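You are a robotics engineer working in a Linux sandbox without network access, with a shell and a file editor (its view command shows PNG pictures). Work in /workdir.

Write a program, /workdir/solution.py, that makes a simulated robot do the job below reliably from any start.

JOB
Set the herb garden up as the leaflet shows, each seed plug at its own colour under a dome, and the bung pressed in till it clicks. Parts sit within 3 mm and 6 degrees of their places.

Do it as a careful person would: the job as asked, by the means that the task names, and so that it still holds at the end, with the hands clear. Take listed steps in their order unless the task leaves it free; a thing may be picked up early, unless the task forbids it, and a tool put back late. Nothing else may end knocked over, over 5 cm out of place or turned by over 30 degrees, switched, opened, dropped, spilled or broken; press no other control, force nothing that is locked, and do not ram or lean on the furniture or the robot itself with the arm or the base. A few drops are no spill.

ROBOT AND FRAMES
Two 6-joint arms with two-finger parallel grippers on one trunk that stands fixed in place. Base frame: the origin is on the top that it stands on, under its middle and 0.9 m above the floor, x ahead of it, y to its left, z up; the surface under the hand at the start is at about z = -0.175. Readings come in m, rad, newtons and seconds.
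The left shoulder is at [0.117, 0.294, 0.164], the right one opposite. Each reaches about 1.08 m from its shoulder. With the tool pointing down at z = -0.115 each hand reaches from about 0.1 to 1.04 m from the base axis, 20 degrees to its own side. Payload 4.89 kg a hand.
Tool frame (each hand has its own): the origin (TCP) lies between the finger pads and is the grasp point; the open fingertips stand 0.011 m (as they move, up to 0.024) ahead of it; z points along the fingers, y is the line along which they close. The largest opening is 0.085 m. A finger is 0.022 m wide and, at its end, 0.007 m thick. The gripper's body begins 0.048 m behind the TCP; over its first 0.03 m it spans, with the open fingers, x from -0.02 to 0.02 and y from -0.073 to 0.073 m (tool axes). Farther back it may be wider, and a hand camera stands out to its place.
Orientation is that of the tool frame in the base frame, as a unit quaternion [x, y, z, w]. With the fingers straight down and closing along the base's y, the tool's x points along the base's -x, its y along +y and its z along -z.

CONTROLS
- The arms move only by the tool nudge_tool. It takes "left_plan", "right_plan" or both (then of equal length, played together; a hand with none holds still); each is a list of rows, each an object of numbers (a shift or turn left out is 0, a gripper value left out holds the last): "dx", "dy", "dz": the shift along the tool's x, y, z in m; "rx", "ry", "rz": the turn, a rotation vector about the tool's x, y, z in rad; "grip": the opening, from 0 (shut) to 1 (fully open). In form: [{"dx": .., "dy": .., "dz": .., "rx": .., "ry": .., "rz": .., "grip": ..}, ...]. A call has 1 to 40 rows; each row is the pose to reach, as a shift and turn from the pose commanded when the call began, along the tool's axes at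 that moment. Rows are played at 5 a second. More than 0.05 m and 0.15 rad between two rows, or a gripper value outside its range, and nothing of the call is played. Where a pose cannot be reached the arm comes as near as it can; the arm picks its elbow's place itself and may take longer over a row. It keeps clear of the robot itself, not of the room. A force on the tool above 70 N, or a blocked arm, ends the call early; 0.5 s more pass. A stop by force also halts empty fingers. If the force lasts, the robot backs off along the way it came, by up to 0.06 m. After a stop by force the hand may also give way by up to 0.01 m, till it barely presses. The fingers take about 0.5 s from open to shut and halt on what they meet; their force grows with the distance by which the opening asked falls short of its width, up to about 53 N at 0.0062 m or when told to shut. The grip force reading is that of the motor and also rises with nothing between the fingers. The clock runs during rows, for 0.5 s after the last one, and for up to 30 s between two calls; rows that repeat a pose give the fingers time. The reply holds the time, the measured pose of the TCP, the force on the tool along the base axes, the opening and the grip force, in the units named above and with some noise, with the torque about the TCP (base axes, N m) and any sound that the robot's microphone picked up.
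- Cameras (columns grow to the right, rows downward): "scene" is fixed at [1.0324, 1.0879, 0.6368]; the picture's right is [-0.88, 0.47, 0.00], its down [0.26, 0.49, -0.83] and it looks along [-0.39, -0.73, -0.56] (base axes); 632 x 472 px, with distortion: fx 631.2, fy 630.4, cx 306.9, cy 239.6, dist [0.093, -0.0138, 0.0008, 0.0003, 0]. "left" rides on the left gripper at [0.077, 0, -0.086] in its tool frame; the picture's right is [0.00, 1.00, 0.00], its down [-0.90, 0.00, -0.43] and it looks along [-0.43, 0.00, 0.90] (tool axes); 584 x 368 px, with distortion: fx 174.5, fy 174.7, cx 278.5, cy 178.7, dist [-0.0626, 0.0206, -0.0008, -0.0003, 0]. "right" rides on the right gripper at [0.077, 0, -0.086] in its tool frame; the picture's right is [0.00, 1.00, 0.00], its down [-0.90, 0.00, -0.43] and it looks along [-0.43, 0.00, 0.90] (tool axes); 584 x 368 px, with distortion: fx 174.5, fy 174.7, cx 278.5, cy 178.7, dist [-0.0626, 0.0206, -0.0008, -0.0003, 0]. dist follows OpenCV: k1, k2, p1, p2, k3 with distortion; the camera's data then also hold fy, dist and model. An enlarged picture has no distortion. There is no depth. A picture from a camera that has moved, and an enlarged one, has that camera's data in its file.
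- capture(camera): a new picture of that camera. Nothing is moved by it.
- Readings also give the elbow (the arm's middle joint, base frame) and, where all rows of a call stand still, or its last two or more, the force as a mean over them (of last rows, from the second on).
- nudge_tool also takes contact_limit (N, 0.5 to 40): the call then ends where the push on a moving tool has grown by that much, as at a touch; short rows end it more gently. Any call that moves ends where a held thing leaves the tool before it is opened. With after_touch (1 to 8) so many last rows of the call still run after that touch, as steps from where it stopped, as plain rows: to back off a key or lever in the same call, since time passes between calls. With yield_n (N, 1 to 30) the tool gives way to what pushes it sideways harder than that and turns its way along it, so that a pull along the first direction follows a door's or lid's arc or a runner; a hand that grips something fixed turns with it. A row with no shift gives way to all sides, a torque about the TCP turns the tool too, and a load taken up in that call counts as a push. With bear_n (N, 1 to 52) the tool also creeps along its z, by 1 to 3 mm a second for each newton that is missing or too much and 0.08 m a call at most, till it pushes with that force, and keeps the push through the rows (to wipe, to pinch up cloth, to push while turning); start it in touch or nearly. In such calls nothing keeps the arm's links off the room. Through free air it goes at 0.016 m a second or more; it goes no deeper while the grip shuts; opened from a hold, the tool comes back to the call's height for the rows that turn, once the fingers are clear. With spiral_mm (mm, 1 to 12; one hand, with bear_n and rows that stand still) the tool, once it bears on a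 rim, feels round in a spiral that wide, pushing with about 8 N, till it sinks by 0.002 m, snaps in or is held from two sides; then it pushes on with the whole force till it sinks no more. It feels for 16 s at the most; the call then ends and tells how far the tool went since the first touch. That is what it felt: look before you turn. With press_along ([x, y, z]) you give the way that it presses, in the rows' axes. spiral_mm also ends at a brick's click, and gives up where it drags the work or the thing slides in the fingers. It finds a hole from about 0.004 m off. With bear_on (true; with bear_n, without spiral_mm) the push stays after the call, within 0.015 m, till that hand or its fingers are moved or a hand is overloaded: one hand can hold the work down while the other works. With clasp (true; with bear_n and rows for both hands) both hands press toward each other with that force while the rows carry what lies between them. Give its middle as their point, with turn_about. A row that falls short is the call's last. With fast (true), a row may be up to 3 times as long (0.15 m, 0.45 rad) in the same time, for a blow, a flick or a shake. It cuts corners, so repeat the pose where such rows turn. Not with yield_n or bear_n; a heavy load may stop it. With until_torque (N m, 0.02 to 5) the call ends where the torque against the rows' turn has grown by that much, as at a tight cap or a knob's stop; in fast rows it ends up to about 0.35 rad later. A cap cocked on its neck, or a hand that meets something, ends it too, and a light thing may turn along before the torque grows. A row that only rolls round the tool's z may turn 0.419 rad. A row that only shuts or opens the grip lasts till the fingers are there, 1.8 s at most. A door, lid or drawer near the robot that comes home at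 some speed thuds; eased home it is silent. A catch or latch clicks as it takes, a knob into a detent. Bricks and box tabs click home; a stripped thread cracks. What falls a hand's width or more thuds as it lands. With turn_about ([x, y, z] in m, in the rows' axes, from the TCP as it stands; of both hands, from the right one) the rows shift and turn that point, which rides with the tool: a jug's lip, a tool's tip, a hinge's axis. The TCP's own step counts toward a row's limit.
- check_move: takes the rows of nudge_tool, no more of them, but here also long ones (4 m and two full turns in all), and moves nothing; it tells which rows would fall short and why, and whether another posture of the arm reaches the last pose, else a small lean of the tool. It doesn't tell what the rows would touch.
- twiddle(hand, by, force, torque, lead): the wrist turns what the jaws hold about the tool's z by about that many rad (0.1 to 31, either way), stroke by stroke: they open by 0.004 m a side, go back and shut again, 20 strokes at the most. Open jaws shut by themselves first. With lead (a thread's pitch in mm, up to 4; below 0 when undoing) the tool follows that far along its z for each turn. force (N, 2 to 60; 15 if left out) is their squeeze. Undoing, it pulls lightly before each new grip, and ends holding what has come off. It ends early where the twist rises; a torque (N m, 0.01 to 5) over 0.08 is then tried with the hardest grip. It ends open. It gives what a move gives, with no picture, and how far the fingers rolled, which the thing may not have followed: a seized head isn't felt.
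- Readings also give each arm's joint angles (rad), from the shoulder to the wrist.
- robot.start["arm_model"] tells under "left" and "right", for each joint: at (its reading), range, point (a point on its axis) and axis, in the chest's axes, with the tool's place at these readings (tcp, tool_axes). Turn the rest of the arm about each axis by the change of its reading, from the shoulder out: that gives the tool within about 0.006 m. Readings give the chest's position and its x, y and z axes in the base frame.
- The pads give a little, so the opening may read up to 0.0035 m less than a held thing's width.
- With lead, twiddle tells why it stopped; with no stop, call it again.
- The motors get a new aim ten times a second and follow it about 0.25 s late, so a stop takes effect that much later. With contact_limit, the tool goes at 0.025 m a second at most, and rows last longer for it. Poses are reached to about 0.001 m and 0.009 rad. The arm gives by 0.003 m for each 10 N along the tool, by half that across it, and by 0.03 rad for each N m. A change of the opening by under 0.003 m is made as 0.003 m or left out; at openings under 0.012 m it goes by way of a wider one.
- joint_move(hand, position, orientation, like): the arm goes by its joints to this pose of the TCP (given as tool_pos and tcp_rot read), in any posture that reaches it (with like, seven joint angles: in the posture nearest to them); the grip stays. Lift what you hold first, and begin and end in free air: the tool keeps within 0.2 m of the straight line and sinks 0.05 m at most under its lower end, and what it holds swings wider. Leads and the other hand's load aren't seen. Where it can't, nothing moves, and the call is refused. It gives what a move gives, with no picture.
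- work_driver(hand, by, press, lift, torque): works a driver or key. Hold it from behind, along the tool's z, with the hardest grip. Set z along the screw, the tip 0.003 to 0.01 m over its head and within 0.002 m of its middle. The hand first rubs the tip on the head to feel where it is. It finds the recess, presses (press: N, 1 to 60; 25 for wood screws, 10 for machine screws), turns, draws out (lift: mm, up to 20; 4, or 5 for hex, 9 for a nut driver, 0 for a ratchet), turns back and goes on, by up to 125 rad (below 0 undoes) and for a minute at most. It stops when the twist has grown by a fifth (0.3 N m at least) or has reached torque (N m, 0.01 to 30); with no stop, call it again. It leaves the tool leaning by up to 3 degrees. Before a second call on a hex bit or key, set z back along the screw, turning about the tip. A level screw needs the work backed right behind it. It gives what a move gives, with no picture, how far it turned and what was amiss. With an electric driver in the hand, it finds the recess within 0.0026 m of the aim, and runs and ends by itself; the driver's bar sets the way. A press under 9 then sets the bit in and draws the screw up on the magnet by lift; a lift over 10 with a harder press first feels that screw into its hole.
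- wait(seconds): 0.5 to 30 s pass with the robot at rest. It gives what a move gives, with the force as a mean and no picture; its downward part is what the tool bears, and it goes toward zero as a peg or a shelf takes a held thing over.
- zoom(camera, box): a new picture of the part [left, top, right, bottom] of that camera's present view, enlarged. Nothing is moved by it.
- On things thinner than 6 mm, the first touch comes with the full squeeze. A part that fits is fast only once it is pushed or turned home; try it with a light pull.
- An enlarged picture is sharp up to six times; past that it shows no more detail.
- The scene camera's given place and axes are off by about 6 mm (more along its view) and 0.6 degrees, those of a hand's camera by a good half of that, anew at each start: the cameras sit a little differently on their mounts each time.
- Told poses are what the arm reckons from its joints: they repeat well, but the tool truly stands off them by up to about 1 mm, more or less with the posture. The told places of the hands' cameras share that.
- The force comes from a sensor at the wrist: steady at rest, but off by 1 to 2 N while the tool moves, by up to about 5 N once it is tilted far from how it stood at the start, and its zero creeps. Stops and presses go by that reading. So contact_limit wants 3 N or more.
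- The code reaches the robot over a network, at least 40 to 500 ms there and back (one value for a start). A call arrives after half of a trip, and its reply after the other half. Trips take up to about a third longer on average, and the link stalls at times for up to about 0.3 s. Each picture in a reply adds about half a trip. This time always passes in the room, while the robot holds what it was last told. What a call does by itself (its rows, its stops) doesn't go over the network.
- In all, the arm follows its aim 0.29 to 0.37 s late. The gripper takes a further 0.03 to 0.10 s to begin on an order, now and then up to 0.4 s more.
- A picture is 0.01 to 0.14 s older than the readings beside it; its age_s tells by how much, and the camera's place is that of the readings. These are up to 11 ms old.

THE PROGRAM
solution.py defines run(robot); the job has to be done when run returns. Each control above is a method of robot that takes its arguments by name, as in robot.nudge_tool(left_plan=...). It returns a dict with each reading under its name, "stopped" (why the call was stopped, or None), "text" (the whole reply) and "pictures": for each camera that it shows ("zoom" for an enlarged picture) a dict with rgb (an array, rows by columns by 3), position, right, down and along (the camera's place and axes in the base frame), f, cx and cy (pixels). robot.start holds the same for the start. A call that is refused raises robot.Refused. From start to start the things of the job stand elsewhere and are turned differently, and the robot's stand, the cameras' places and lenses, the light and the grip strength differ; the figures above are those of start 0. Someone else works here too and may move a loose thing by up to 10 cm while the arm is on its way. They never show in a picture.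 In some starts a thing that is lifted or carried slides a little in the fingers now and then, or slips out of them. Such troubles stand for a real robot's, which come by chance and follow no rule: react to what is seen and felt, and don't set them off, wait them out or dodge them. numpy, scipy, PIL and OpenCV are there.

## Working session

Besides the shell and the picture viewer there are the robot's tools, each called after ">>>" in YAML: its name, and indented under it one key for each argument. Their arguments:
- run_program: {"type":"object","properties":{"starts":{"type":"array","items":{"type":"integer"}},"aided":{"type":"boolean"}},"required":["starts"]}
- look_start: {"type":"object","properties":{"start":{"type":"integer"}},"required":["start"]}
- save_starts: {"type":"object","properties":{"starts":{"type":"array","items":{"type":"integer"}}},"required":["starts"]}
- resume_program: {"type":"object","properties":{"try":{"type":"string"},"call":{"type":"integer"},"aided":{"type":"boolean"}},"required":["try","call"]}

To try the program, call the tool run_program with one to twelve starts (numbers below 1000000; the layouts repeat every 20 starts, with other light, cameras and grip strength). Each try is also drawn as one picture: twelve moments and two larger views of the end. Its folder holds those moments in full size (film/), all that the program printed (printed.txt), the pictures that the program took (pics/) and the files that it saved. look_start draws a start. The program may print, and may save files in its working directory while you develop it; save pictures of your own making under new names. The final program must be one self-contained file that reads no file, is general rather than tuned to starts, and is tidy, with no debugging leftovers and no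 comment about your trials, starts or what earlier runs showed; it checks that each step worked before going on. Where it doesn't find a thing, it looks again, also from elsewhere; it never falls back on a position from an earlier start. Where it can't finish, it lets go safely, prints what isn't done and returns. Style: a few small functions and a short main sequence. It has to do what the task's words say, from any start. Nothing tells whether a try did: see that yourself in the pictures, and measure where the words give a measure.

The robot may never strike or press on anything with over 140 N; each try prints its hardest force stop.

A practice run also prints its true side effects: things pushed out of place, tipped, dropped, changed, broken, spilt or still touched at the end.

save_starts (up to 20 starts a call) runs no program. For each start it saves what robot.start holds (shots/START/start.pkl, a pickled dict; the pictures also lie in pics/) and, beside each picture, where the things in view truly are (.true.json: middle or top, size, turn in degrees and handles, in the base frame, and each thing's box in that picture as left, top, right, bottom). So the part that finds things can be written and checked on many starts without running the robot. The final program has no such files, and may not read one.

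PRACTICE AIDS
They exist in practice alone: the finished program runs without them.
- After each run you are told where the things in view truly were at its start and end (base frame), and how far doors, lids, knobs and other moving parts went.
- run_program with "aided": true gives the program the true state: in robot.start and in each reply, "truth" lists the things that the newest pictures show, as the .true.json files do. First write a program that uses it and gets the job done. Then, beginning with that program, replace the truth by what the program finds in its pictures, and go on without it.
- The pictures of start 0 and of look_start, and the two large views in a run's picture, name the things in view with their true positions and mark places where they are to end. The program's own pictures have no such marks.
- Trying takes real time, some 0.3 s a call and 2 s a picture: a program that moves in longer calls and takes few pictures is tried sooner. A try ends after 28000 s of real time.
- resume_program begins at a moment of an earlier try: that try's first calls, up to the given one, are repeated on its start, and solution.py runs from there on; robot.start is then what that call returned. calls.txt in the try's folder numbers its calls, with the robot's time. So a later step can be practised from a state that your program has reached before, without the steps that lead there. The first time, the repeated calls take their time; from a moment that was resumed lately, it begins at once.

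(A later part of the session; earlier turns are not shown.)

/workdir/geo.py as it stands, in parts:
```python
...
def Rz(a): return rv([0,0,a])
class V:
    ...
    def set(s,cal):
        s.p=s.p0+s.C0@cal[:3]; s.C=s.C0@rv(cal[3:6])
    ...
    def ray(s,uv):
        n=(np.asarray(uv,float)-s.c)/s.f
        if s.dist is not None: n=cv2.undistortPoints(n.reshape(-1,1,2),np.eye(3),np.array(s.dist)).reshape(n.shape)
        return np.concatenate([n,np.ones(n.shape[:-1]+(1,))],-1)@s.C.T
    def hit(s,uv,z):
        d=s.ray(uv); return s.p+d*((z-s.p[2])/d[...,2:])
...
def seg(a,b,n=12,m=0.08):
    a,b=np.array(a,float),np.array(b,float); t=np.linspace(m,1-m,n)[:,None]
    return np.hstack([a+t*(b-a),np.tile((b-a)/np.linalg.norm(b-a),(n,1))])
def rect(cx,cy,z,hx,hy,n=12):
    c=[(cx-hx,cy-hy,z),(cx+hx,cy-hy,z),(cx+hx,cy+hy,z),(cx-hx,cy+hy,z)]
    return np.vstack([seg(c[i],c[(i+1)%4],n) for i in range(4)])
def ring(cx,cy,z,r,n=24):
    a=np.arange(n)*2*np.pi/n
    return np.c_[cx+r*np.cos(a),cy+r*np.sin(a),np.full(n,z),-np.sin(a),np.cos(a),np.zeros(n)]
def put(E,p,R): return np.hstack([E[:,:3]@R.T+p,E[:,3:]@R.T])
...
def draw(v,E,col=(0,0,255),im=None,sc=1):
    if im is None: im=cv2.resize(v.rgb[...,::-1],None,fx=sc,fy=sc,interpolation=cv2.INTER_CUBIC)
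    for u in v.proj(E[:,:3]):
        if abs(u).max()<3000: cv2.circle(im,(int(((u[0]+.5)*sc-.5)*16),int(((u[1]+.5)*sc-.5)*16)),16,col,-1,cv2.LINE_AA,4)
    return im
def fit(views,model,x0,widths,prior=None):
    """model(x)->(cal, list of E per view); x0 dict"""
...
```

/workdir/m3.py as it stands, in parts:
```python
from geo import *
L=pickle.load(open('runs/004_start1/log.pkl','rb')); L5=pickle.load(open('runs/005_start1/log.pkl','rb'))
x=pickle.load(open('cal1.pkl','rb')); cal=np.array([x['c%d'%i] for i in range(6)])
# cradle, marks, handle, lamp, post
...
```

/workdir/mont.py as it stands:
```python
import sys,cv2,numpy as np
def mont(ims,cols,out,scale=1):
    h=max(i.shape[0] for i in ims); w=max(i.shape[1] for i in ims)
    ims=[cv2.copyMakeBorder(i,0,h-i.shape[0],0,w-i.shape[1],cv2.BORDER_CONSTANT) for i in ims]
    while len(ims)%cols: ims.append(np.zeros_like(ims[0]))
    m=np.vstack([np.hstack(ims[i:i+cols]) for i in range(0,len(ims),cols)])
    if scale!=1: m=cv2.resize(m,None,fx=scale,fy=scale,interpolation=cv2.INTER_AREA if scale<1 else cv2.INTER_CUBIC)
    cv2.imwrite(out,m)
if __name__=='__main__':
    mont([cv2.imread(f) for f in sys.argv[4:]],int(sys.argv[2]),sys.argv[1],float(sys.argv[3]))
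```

View /workdir/v/b.png

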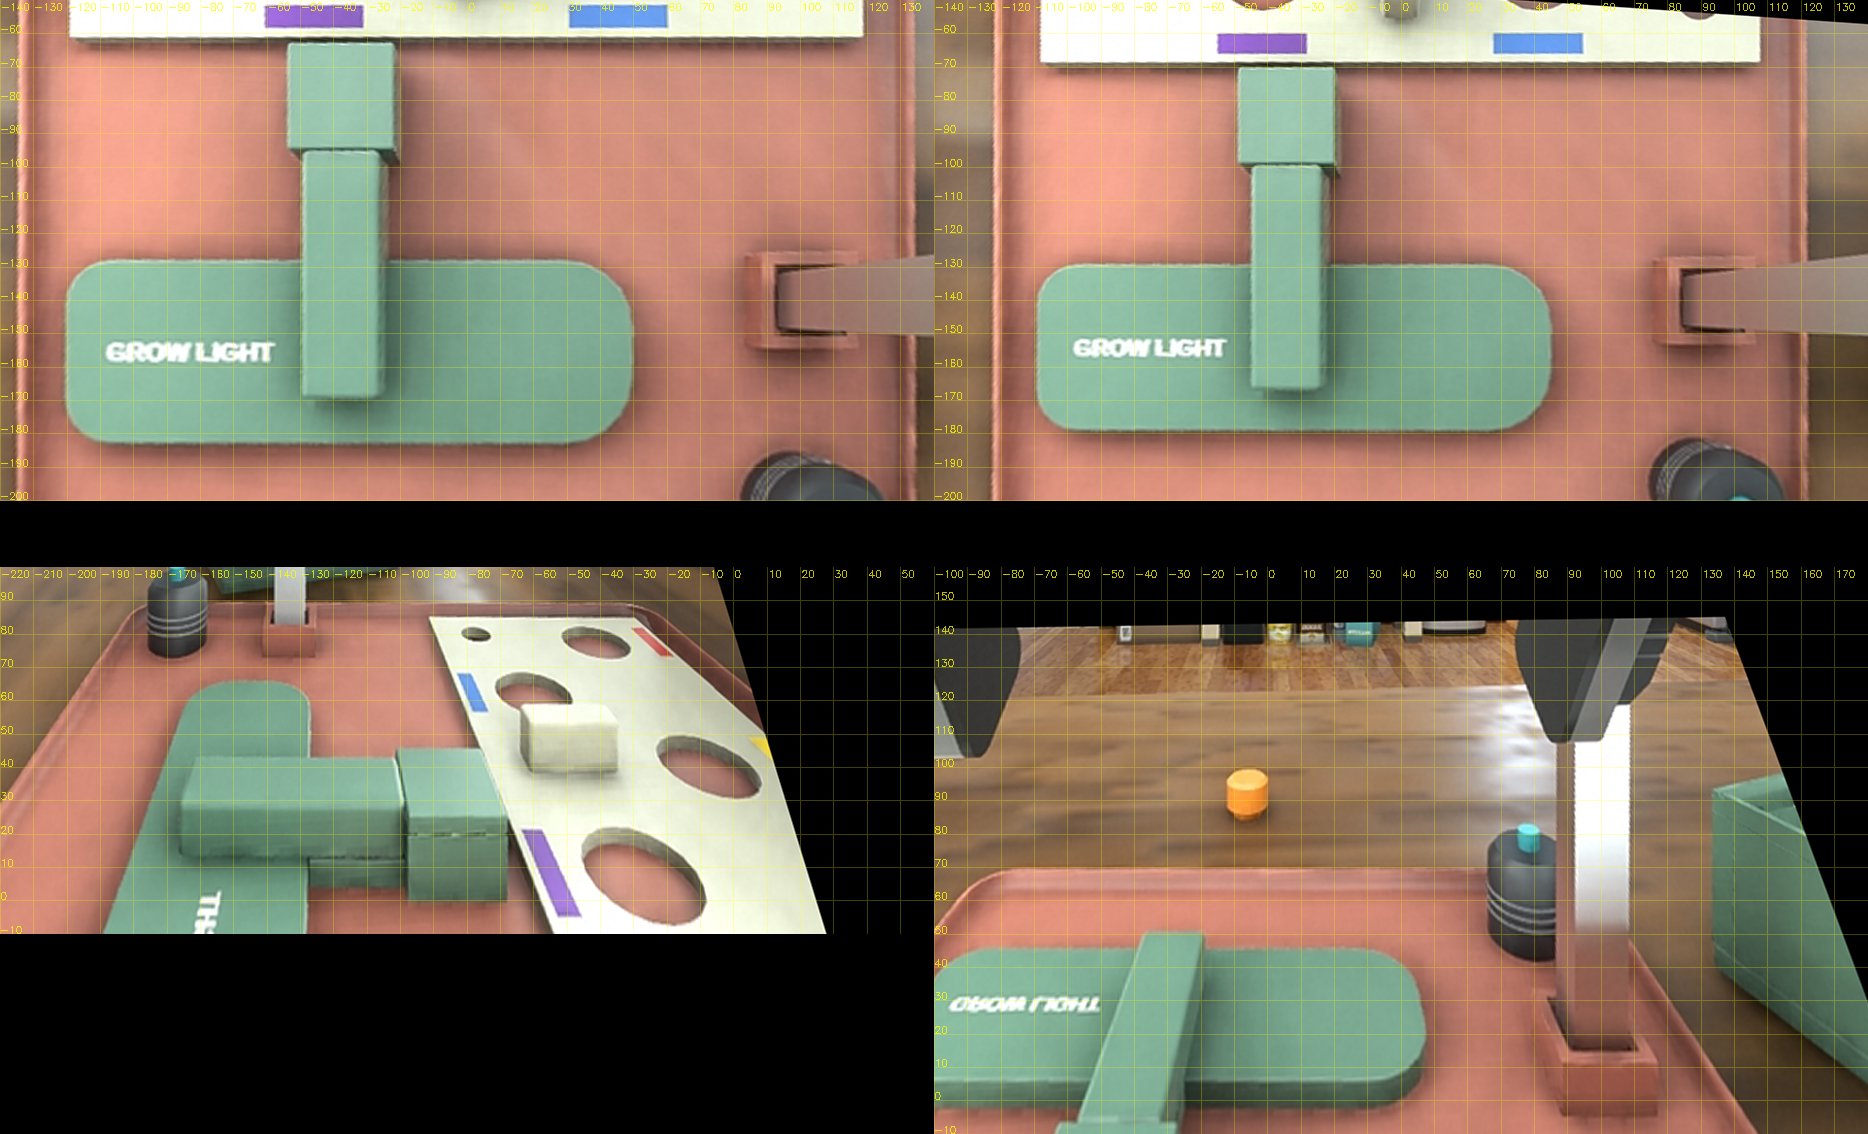

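```bash
cd /workdir; cat >> geo.py <<'EOF'
def lathe(profile,eye,n=36):
    """profile: outer (r,z) from bottom to top. returns all edges, visibility"""
    pr=np.array(profile,float); E=[ring(0,0,z,r,n) for r,z in pr]
    D=np.hypot(*eye[:2]); az=np.arctan2(eye[1],eye[0]); ok=[np.ones(n*len(pr),bool)]
    for (r1,z1),(r2,z2) in zip(pr[:-1],pr[1:]):
        if z2-z1<0.006: continue
        c=(r1+(r2-r1)/(z2-z1)*(eye[2]-z1))/D
        for s in(-1,1):
            a=az+s*np.arccos(np.clip(c,-1,1)); u=np.array([np.cos(a),np.sin(a)])
            E.append(seg(np.r_[r1*u,z1],np.r_[r2*u,z2],10)); ok.append(np.full(10,abs(c)<1))
    E=np.vstack(E); d=eye-E[:,:3]; d/=np.linalg.norm(d,axis=1,keepdims=True)
    Q=E[:,None,:3]+d[:,None]*np.linspace(0.0005,0.06,80)[None,:,None]
    rr=np.interp(Q[...,2],pr[:,1]+np.arange(len(pr))*1e-7,pr[:,0],left=0,right=0)
    return E,np.concatenate(ok)&~(np.hypot(Q[...,0],Q[...,1])<rr-0.0002).any(1)
def hide(E,ok):
    E=E.copy(); E[~ok,2]+=5; return E
EOF
cat > m4.py <<'EOF'
from geo import *
L=pickle.load(open('runs/004_start1/log.pkl','rb')); L5=pickle.load(open('runs/005_start1/log.pkl','rb'))
x=pickle.load(open('cal1.pkl','rb')); cal=np.array([x['c%d'%i] for i in range(6)])
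Dp,DR=np.array([x['dx'],x['dy'],-0.171]),Rz(x['da'])
def run(vs,geo,g0,widths,cal=cal,fixed={}):
    g=g0
    for w in widths:
        G=type('G',(),{**fixed,**g}); oks=[geo(G,v)[1] for v in vs]
        n0=[len(o) for o in oks]
        def model(g):
            G=type('G',(),{**fixed,**g}); c=cal if cal is not None else np.array([getattr(G,'c%d'%i) for i in range(6)])
            for v in vs: v.set(c)
            return c,[geo(G,v)[0][o] for v,o in zip(vs,oks)]
        g,r=fit(vs,model,g,[w])
    print({k:round(float(v)*1000,2) for k,v in g.items()},np.median(abs(r)).round(2))
    return g,[draw(v,E) for v,E in zip(vs,model(g)[1])]
def al(E): return E,np.ones(len(E),bool)
def rrect(cx,cy,z,hx,hy,r):
    E=[seg((-hx+r,s*hy,z),(hx-r,s*hy,z),20) for s in(-1,1)]+[seg((s*hx,-.003,z),(s*hx,.003,z),5) for s in(-1,1)]
    c=ring(0,0,z,r,32); c[:,0]+=np.sign(c[:,0].round(9))*(hx-r); c[:,1]+=np.sign(c[:,1].round(9))*(hy-r)
    E=np.vstack(E+[c]); E[:,0]+=cx; E[:,1]+=cy; return E
if __name__=='__main__':
  lv=[V(l['pic'],cal) for l in L if l['tag'] in('lamp','deck')]
  g,a=run(lv,lambda G,v:al(put(np.vstack([rrect(G.x,G.y,G.z,G.hx,G.hy,G.r),rect(G.x,G.sy,G.sz,G.s,G.s,8),rect(G.x,G.ay,G.az,G.ax,G.al,10)]),Dp,DR)),dict(x=-.035,y=-.155,z=.009,hx=.085,hy=.027,r=.022,sy=-.085,sz=.028,s=.0145,ay=-.133,az=.028,ax=.011,al=.034),[5,4,3,2])
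  def post(G,v):
    return al(put(np.vstack([rect(G.x,G.y,G.z,G.h,G.h,8),rect(G.x,G.y,G.hz,G.hh,G.hh,6)]+[seg((G.x+s*G.h,G.y+t*G.h,.03),(G.x+s*G.h,G.y+t*G.h,G.z),10) for s in(-1,1) for t in(-1,1)]),Dp,DR))
  g,b=run(lv[4:],post,dict(x=.1,y=-.14,z=.14,h=.008,hz=.016,hh=.014),[14,10,6,4,3,2])
  mont([a[4],a[5],a[6],b[1],b[2],b[4]],3,'v/a.png')
  def rnd(G,v,prof):
    p=np.array([G.x,G.y,G.z]); E,ok=lathe(prof,v.p-p); return put(E,p,np.eye(3)),ok
  pv=[V(l['pic'],cal) for l in L5 if l['tag']=='pump']
  g,c=run(pv,lambda G,v:rnd(G,v,[(G.r,0),(G.r,G.z1),(G.r2,G.z2),(G.rn,G.z2),(G.rn,G.z3)]),dict(x=.615,y=-.258,r=.016,z1=.031,r2=.0125,z2=.035,rn=.004,z3=.043),[10,6,4,3,2],fixed=dict(z=-.171))
  bv=[V(l['pic'],cal) for l in L5 if l['tag']=='bung']
  P=bv[2].hit([131,92],-0.153); print(P)
  g,d=run(bv,lambda G,v:rnd(G,v,[(G.rs,0),(G.rs,G.z0),(G.r,G.z0),(G.r,G.z1),(G.r2,G.z2)]),dict(x=P[0],y=P[1],rs=.0075,z0=.007,r=.011,z1=.02,r2=.009,z2=.022),[20,10,6,4,3,2],fixed=dict(z=-.175))
  mont([c[0],c[2],c[4],d[0],d[2],d[3]],3,'v/b.png')
EOF
python3 m4.py; python3 mont.py v/c.png 1 1 v/a.png v/b.png
```

```text
{'x': -35.4, 'y': -155.29, 'z': 8.92, 'hx': 85.04, 'hy': 27.35, 'r': 20.56, 'sy': -83.15, 'sz': 25.59, 's': 14.95, 'ay': -132.65, 'az': 25.32, 'ax': 10.85, 'al': 34.37} 0.35
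{'x': 100.19, 'y': -139.68, 'z': 144.29, 'h': 8.16, 'hz': 16.44, 'hh': 10.37} 0.55
{'x': 615.0, 'y': -257.14, 'r': 15.88, 'z1': 31.86, 'r2': 13.03, 'z2': 35.97, 'rn': 4.03, 'z3': 42.95} 0.7
[ 0.72349025 -0.37298849 -0.153     ]Traceback (most recent call last):
  File "/workdir/m4.py", line 35, in <module>
    g,d=run(bv,lambda G,v:rnd(G,v,[(G.rs,0),(G.rs,G.z0),(G.r,G.z0),(G.r,G.z1),(G.r2,G.z2)]),dict(x=P[0],y=P[1],rs=.0075,z0=.007,r=.011,z1=.02,r2=.009,z2=.022),[20,10,6,4,3,2],fixed=dict(z=-.175))
        ~~~^^^^^^^^^^^^^^^^^^^^^^^^^^^^^^^^^^^^^^^^^^^^^^^^^^^^^^^^^^^^^^^^^^^^^^^^^^^^^^^^^^^^^^^^^^^^^^^^^^^^^^^^^^^^^^^^^^^^^^^^^^^^^^^^^^^^^^^^^^^^^^^^^^^^^^^^^^^^^^^^^^^^^^^^^^^^^^^^^^^^^^^^
  File "/workdir/m4.py", line 14, in run
    g,r=fit(vs,model,g,[w])
        ~~~^^^^^^^^^^^^^^^^
  File "/workdir/geo.py", line 77, in fit
    r=least_squares(res,x,loss='cauchy',f_scale=max(0.4,w/6),x_scale=0.001,max_nfev=15); x=r.x
    return func(*args, **kwargs)
    result = trf(vector_fun.fun, vector_fun.jac, x0, f0, J0, lb, ub, ftol, xtol,
                 gtol, max_nfev, x_scale, loss_function, tr_solver,
                 tr_options.copy(), verbose, callback=callback_wrapped)
    return trf_no_bounds(
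        fun, jac, x0, f0, J0, ftol, xtol, gtol, max_nfev, x_scale,
        loss_function, tr_solver, tr_options, verbose, callback=callback)
    f_new = fun(x_new)
    self._update_fun()
    ~~~~~~~~~~~~~~~~^^
    self.f = self.fun_wrapped(xp_copy(self.x))
             ~~~~~~~~~~~~~~~~^^^^^^^^^^^^^^^^^
    return np.atleast_1d(self.fun(x))
                         ~~~~~~~~^^^
    return self.f(x, *self.args, **self.kwargs)
           ~~~~~~^^^^^^^^^^^^^^^^^^^^^^^^^^^^^^
  File "/workdir/geo.py", line 73, in res
    cal,Es=model(dict(zip(keys,x))); out=[]
           ~~~~~^^^^^^^^^^^^^^^^^^^
  File "/workdir/m4.py", line 13, in model
    return c,[geo(G,v)[0][o] for v,o in zip(vs,oks)]
              ~~~~~~~~~~~^^^
IndexError: boolean index did not match indexed array along axis 0; size of axis is 200 but size of corresponding boolean axis is 220
```

View /workdir/v/c.png

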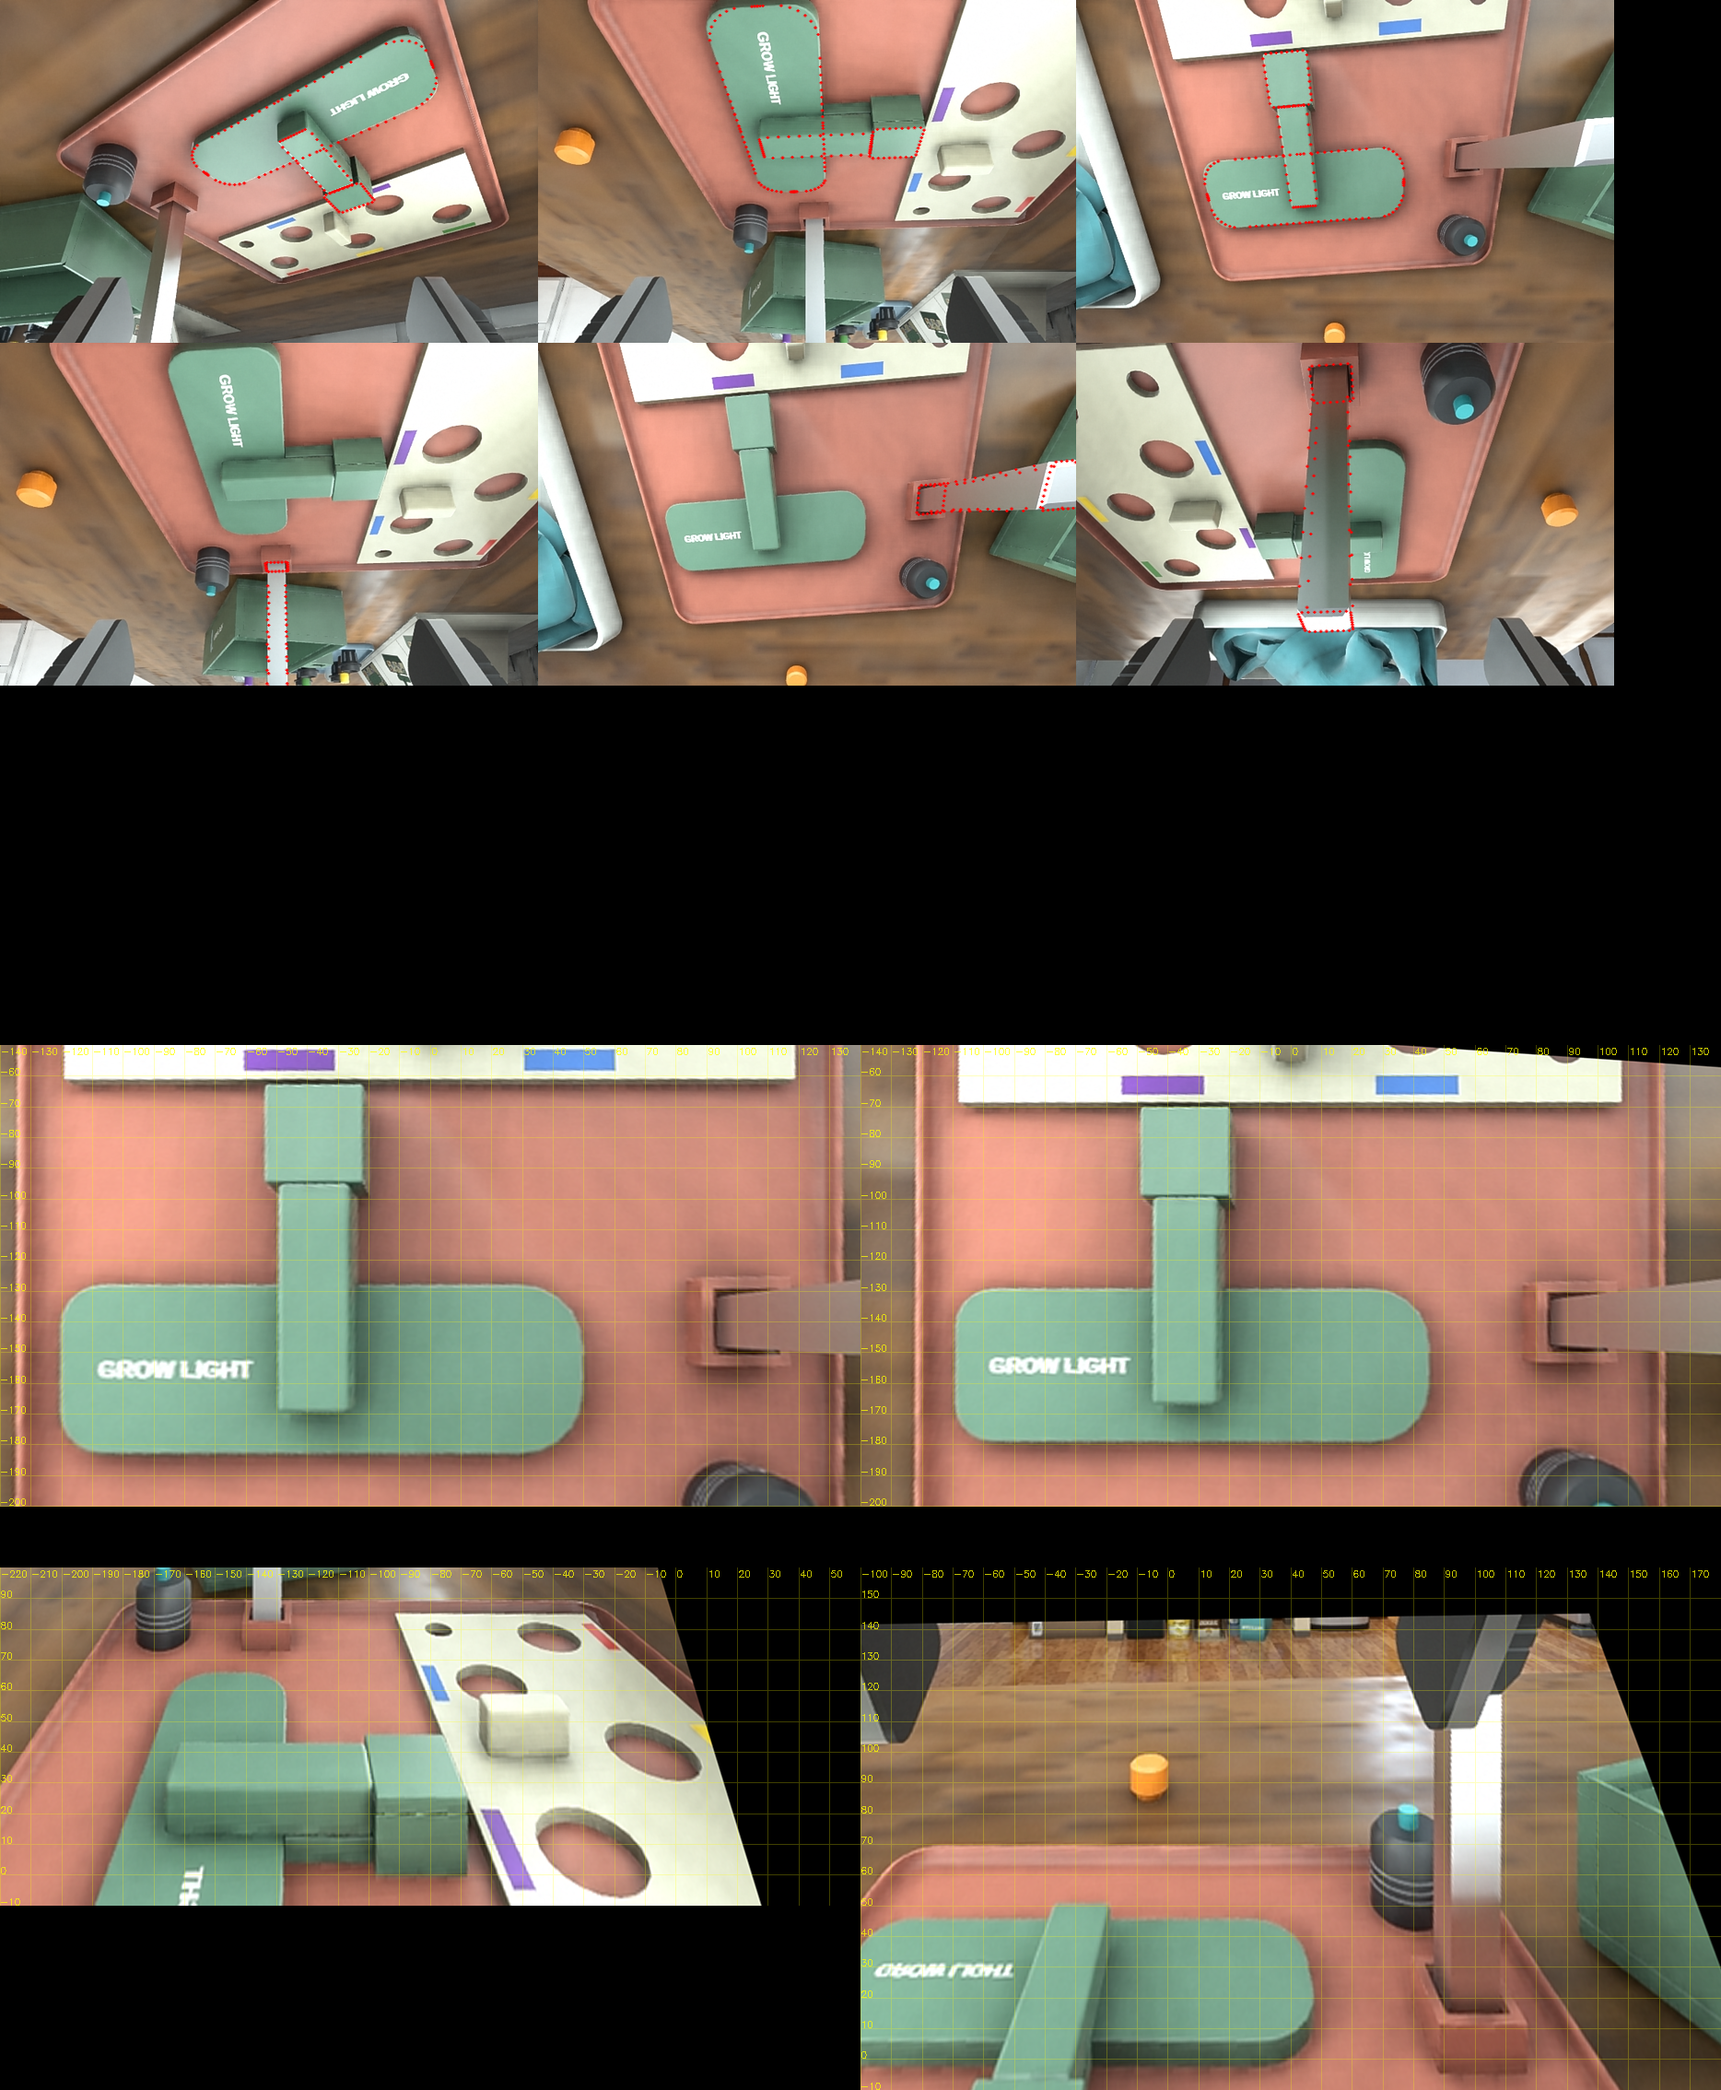

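```bash
cd /workdir; sed -i 's/if z2-z1<0.006: continue/if len(E) and not sil[len(done)]: done.append(0); continue\n        done.append(1)/; s/def lathe(profile,eye,n=36):/def lathe(profile,eye,sil,n=36):\n    done=[]/' geo.py
cat > m5.py <<'EOF'
from m4 import *
def rnd(G,v,prof,sil,p,extra=[]):
    p=np.array(p); E,ok=lathe(prof,v.p-p,sil)
    for r,z in extra: E=np.vstack([E,ring(0,0,z,r,36)]); ok=np.r_[ok,np.ones(36,bool)]
    return put(E,p,np.eye(3)),ok
bv=[V(l['pic'],cal) for l in L5 if l['tag']=='bung']
P=bv[2].hit([131,92],-0.153)
g,d=run(bv,lambda G,v:rnd(G,v,[(G.rs,0),(G.rs,G.z0),(G.r,G.z0),(G.r,G.z1),(G.r2,G.z2)],[0,0,1,0],[G.x,G.y,-.175]),dict(x=P[0],y=P[1],rs=.0075,z0=.007,r=.011,z1=.02,r2=.009,z2=.022),[20,10,6,4,3,2])
vs=[V(l['pic']) for l in L5 if l['tag'] in('cup','dome','plug')]
def geo(G,v):
    i=vs.index(v)
    if i<4: return rnd(G,v,[(G.cr0,0),(G.cr1,G.cz1),(G.cf,G.cz1),(G.cf,G.cz2),(G.cc,G.cz2),(G.cc,G.cz3),(G.cc2,G.cz4)],[1,0,0,0,0,0],[G.ax,G.ay,-.171] if i<2 else [G.bx,G.by,-.171],[(G.ci,G.cz4)])
    if i<8: return rnd(G,v,[(G.dr0,0),(G.dr1,G.dz1),(G.dr2,G.dz2)],[1,1],[G.dx,G.dy,-.171],[(G.di,G.dz2)])
    return rnd(G,v,[(G.pr0,0),(G.pr1,G.pz1),(G.pc,G.pz1),(G.pc,G.pz2),(G.pc2,G.pz3)],[1,0,1,0],[G.px,G.py,-.171])
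g0=dict(cr0=.012,cr1=.0155,cz1=.03,cf=.0215,cz2=.032,cc=.0175,cz3=.04,cc2=.016,cz4=.042,ci=.0138,dr0=.0215,dr1=.0215,dz1=.024,dr2=.016,dz2=.034,di=.012,pr0=.0095,pr1=.012,pz1=.04,pc=.0085,pz2=.053,pc2=.008,pz3=.054)
x0=dict(c0=0,c1=0,c2=0,c3=0,c4=0,c5=0,ax=.552,ay=.159,bx=.58,by=.17,dx=.626,dy=.159,px=.604,py=.26)
g,a=run(vs,geo,x0,[20,14,10,7,5],cal=None,fixed=g0)
g,a=run(vs,geo,{**g0,**g},[7,5,4,3,3,2],cal=None)
mont([d[0],d[3],a[0],a[2],a[4],a[6],a[7],a[9],a[11]],3,'v/a.png')
EOF
python3 m5.py
```

```text
{'x': 725.05, 'y': -372.61, 'rs': 4.99, 'z0': 6.68, 'r': 11.05, 'z1': 18.7, 'r2': 11.04, 'z2': 18.7} 0.32
{'c0': 0.12, 'c1': 2.88, 'c2': 1.51, 'c3': 0.03, 'c4': -9.47, 'c5': 4.47, 'ax': 553.83, 'ay': 159.95, 'bx': 579.15, 'by': 171.68, 'dx': 625.57, 'dy': 158.23, 'px': 604.07, 'py': 260.12} 1.82
{'cr0': 13.25, 'cr1': 877.7, 'cz1': 29.58, 'cf': 22.17, 'cz2': 32.26, 'cc': 17.8, 'cz3': 40.76, 'cc2': 15.96, 'cz4': 42.55, 'ci': 13.78, 'dr0': 22.45, 'dr1': 22.57, 'dz1': 20.54, 'dr2': 15.9, 'dz2': 34.55, 'di': 11.83, 'pr0': 9.43, 'pr1': 12.42, 'pz1': 36.45, 'pc': 8.61, 'pz2': 53.87, 'pc2': 8.64, 'pz3': 53.87, 'c0': -0.36, 'c1': 3.09, 'c2': 0.08, 'c3': -1.5, 'c4': -6.49, 'c5': 4.03, 'ax': 553.51, 'ay': 159.65, 'bx': 579.45, 'by': 171.78, 'dx': 626.0, 'dy': 158.47, 'px': 603.97, 'py': 260.06} 0.7
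```

View /workdir/v/a.png

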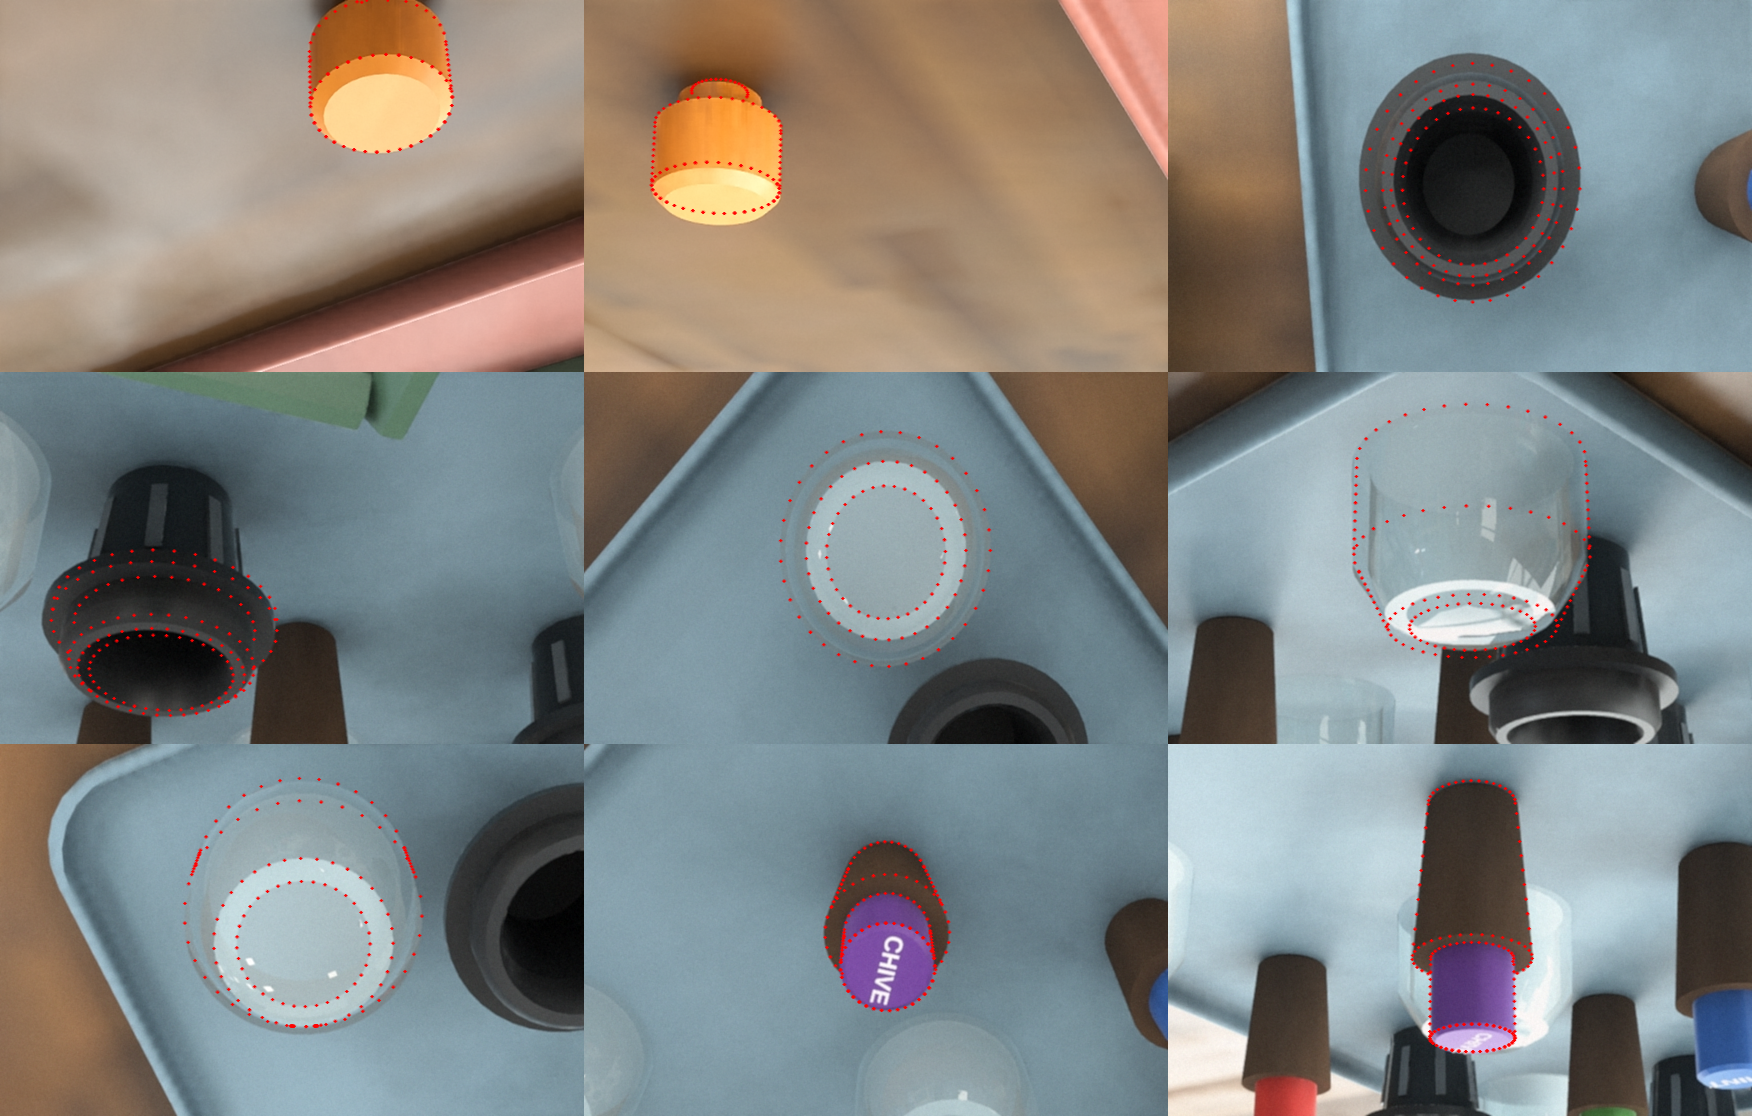

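```bash
cd /workdir
cat > m6.py <<'EOF'
from geo import *
import json
S={i:V(pickle.load(open(f'shots/{i}/start.pkl','rb'))['pictures']['scene']) for i in range(20)}
def tri(obs):
    A=np.zeros((3,3));b=np.zeros(3)
    for i,uv in obs:
        d=S[i].ray(uv);d/=np.linalg.norm(d);M=np.eye(3)-np.outer(d,d);A+=M;b+=M@S[i].p
    return np.linalg.solve(A,b)
print('BL',S[1].hit([356,140],-.175),S[14].hit([355,180],-.175),S[10].hit([221,240],-.175),S[7].hit([223,212],-.175))
print('BR',S[14].hit([511,329],-.175), S[0].hit([475,333],-.175), S[6].hit([478,283],-.175),S[17].hit([510,315],-.175))
print('TL',tri([(1,(436,2)),(14,(424,45)),(10,(145,121))]))
print('TR',tri([(14,(632,185)),(10,(258,71))]))
ims=[]
for i in range(20):
    T=json.load(open(f'shots/{i}/pics/000_scene.true.json'))['things']
    y0=min(t['centre'][1] for t in T if 'cup' in t['name'] and abs(t['centre'][0]-.404)<.002) if i!=11 else 0
    print(i,y0,S[i].p[:2],end='; ')
    if i==11: continue
    c=np.array([(.362,-.155,-.175),(.362,.215,-.175),(.235,.215,.09),(.235,-.155,.09)])+[0,y0,0]
    im=draw(S[i],np.vstack([seg(c[k],c[(k+1)%4],20,0) for k in range(4)]))
    if i in(0,1,2,6,7,10,12,13,17): ims.append(im)
mont(ims,3,'v/a.png',0.8)
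EOF
python3 m6.py
```

```text
BL [ 0.33523443 -0.07118718 -0.175     ] [ 0.34866619 -0.05926993 -0.175     ] [ 0.33467951 -0.03212277 -0.175     ] [ 0.31184848 -0.04686073 -0.175     ]
BR [ 0.3478546   0.35433554 -0.175     ] [ 0.32942658  0.44578742 -0.175     ] [ 0.32082739  0.45965516 -0.175     ] [ 0.33458981  0.55292309 -0.175     ]
TL [ 0.20931857 -0.06062841  0.09676244]
TR [0.23437052 0.3573558  0.10275897]
0 0.259 [1.0324 1.0879]; 1 0.159 [0.8429 0.4676]; 2 0.209 [0.9971 0.5166]; 3 0.259 [0.9871 0.6364]; 4 0.259 [1.0102 0.566 ]; 5 0.209 [ 1.0333 -0.4335]; 6 0.259 [1.1969 0.6433]; 7 0.159 [ 1.035  -0.4761]; 8 0.159 [1.0207 0.6879]; 9 0.259 [0.9293 0.528 ]; 10 0.159 [ 0.918 -0.788]; 11 0 [-0.1366  0.8348]; 12 0.209 [ 1.2321 -0.7397]; 13 0.259 [1.0077 0.4917]; 14 0.159 [0.894  0.5618]; 15 0.209 [ 1.5076 -1.0041]; 16 0.259 [1.0542 0.6594]; 17 0.359 [0.9087 0.7145]; 18 0.159 [0.9599 0.6211]; 19 0.259 [ 1.2517 -0.8077]; 
```

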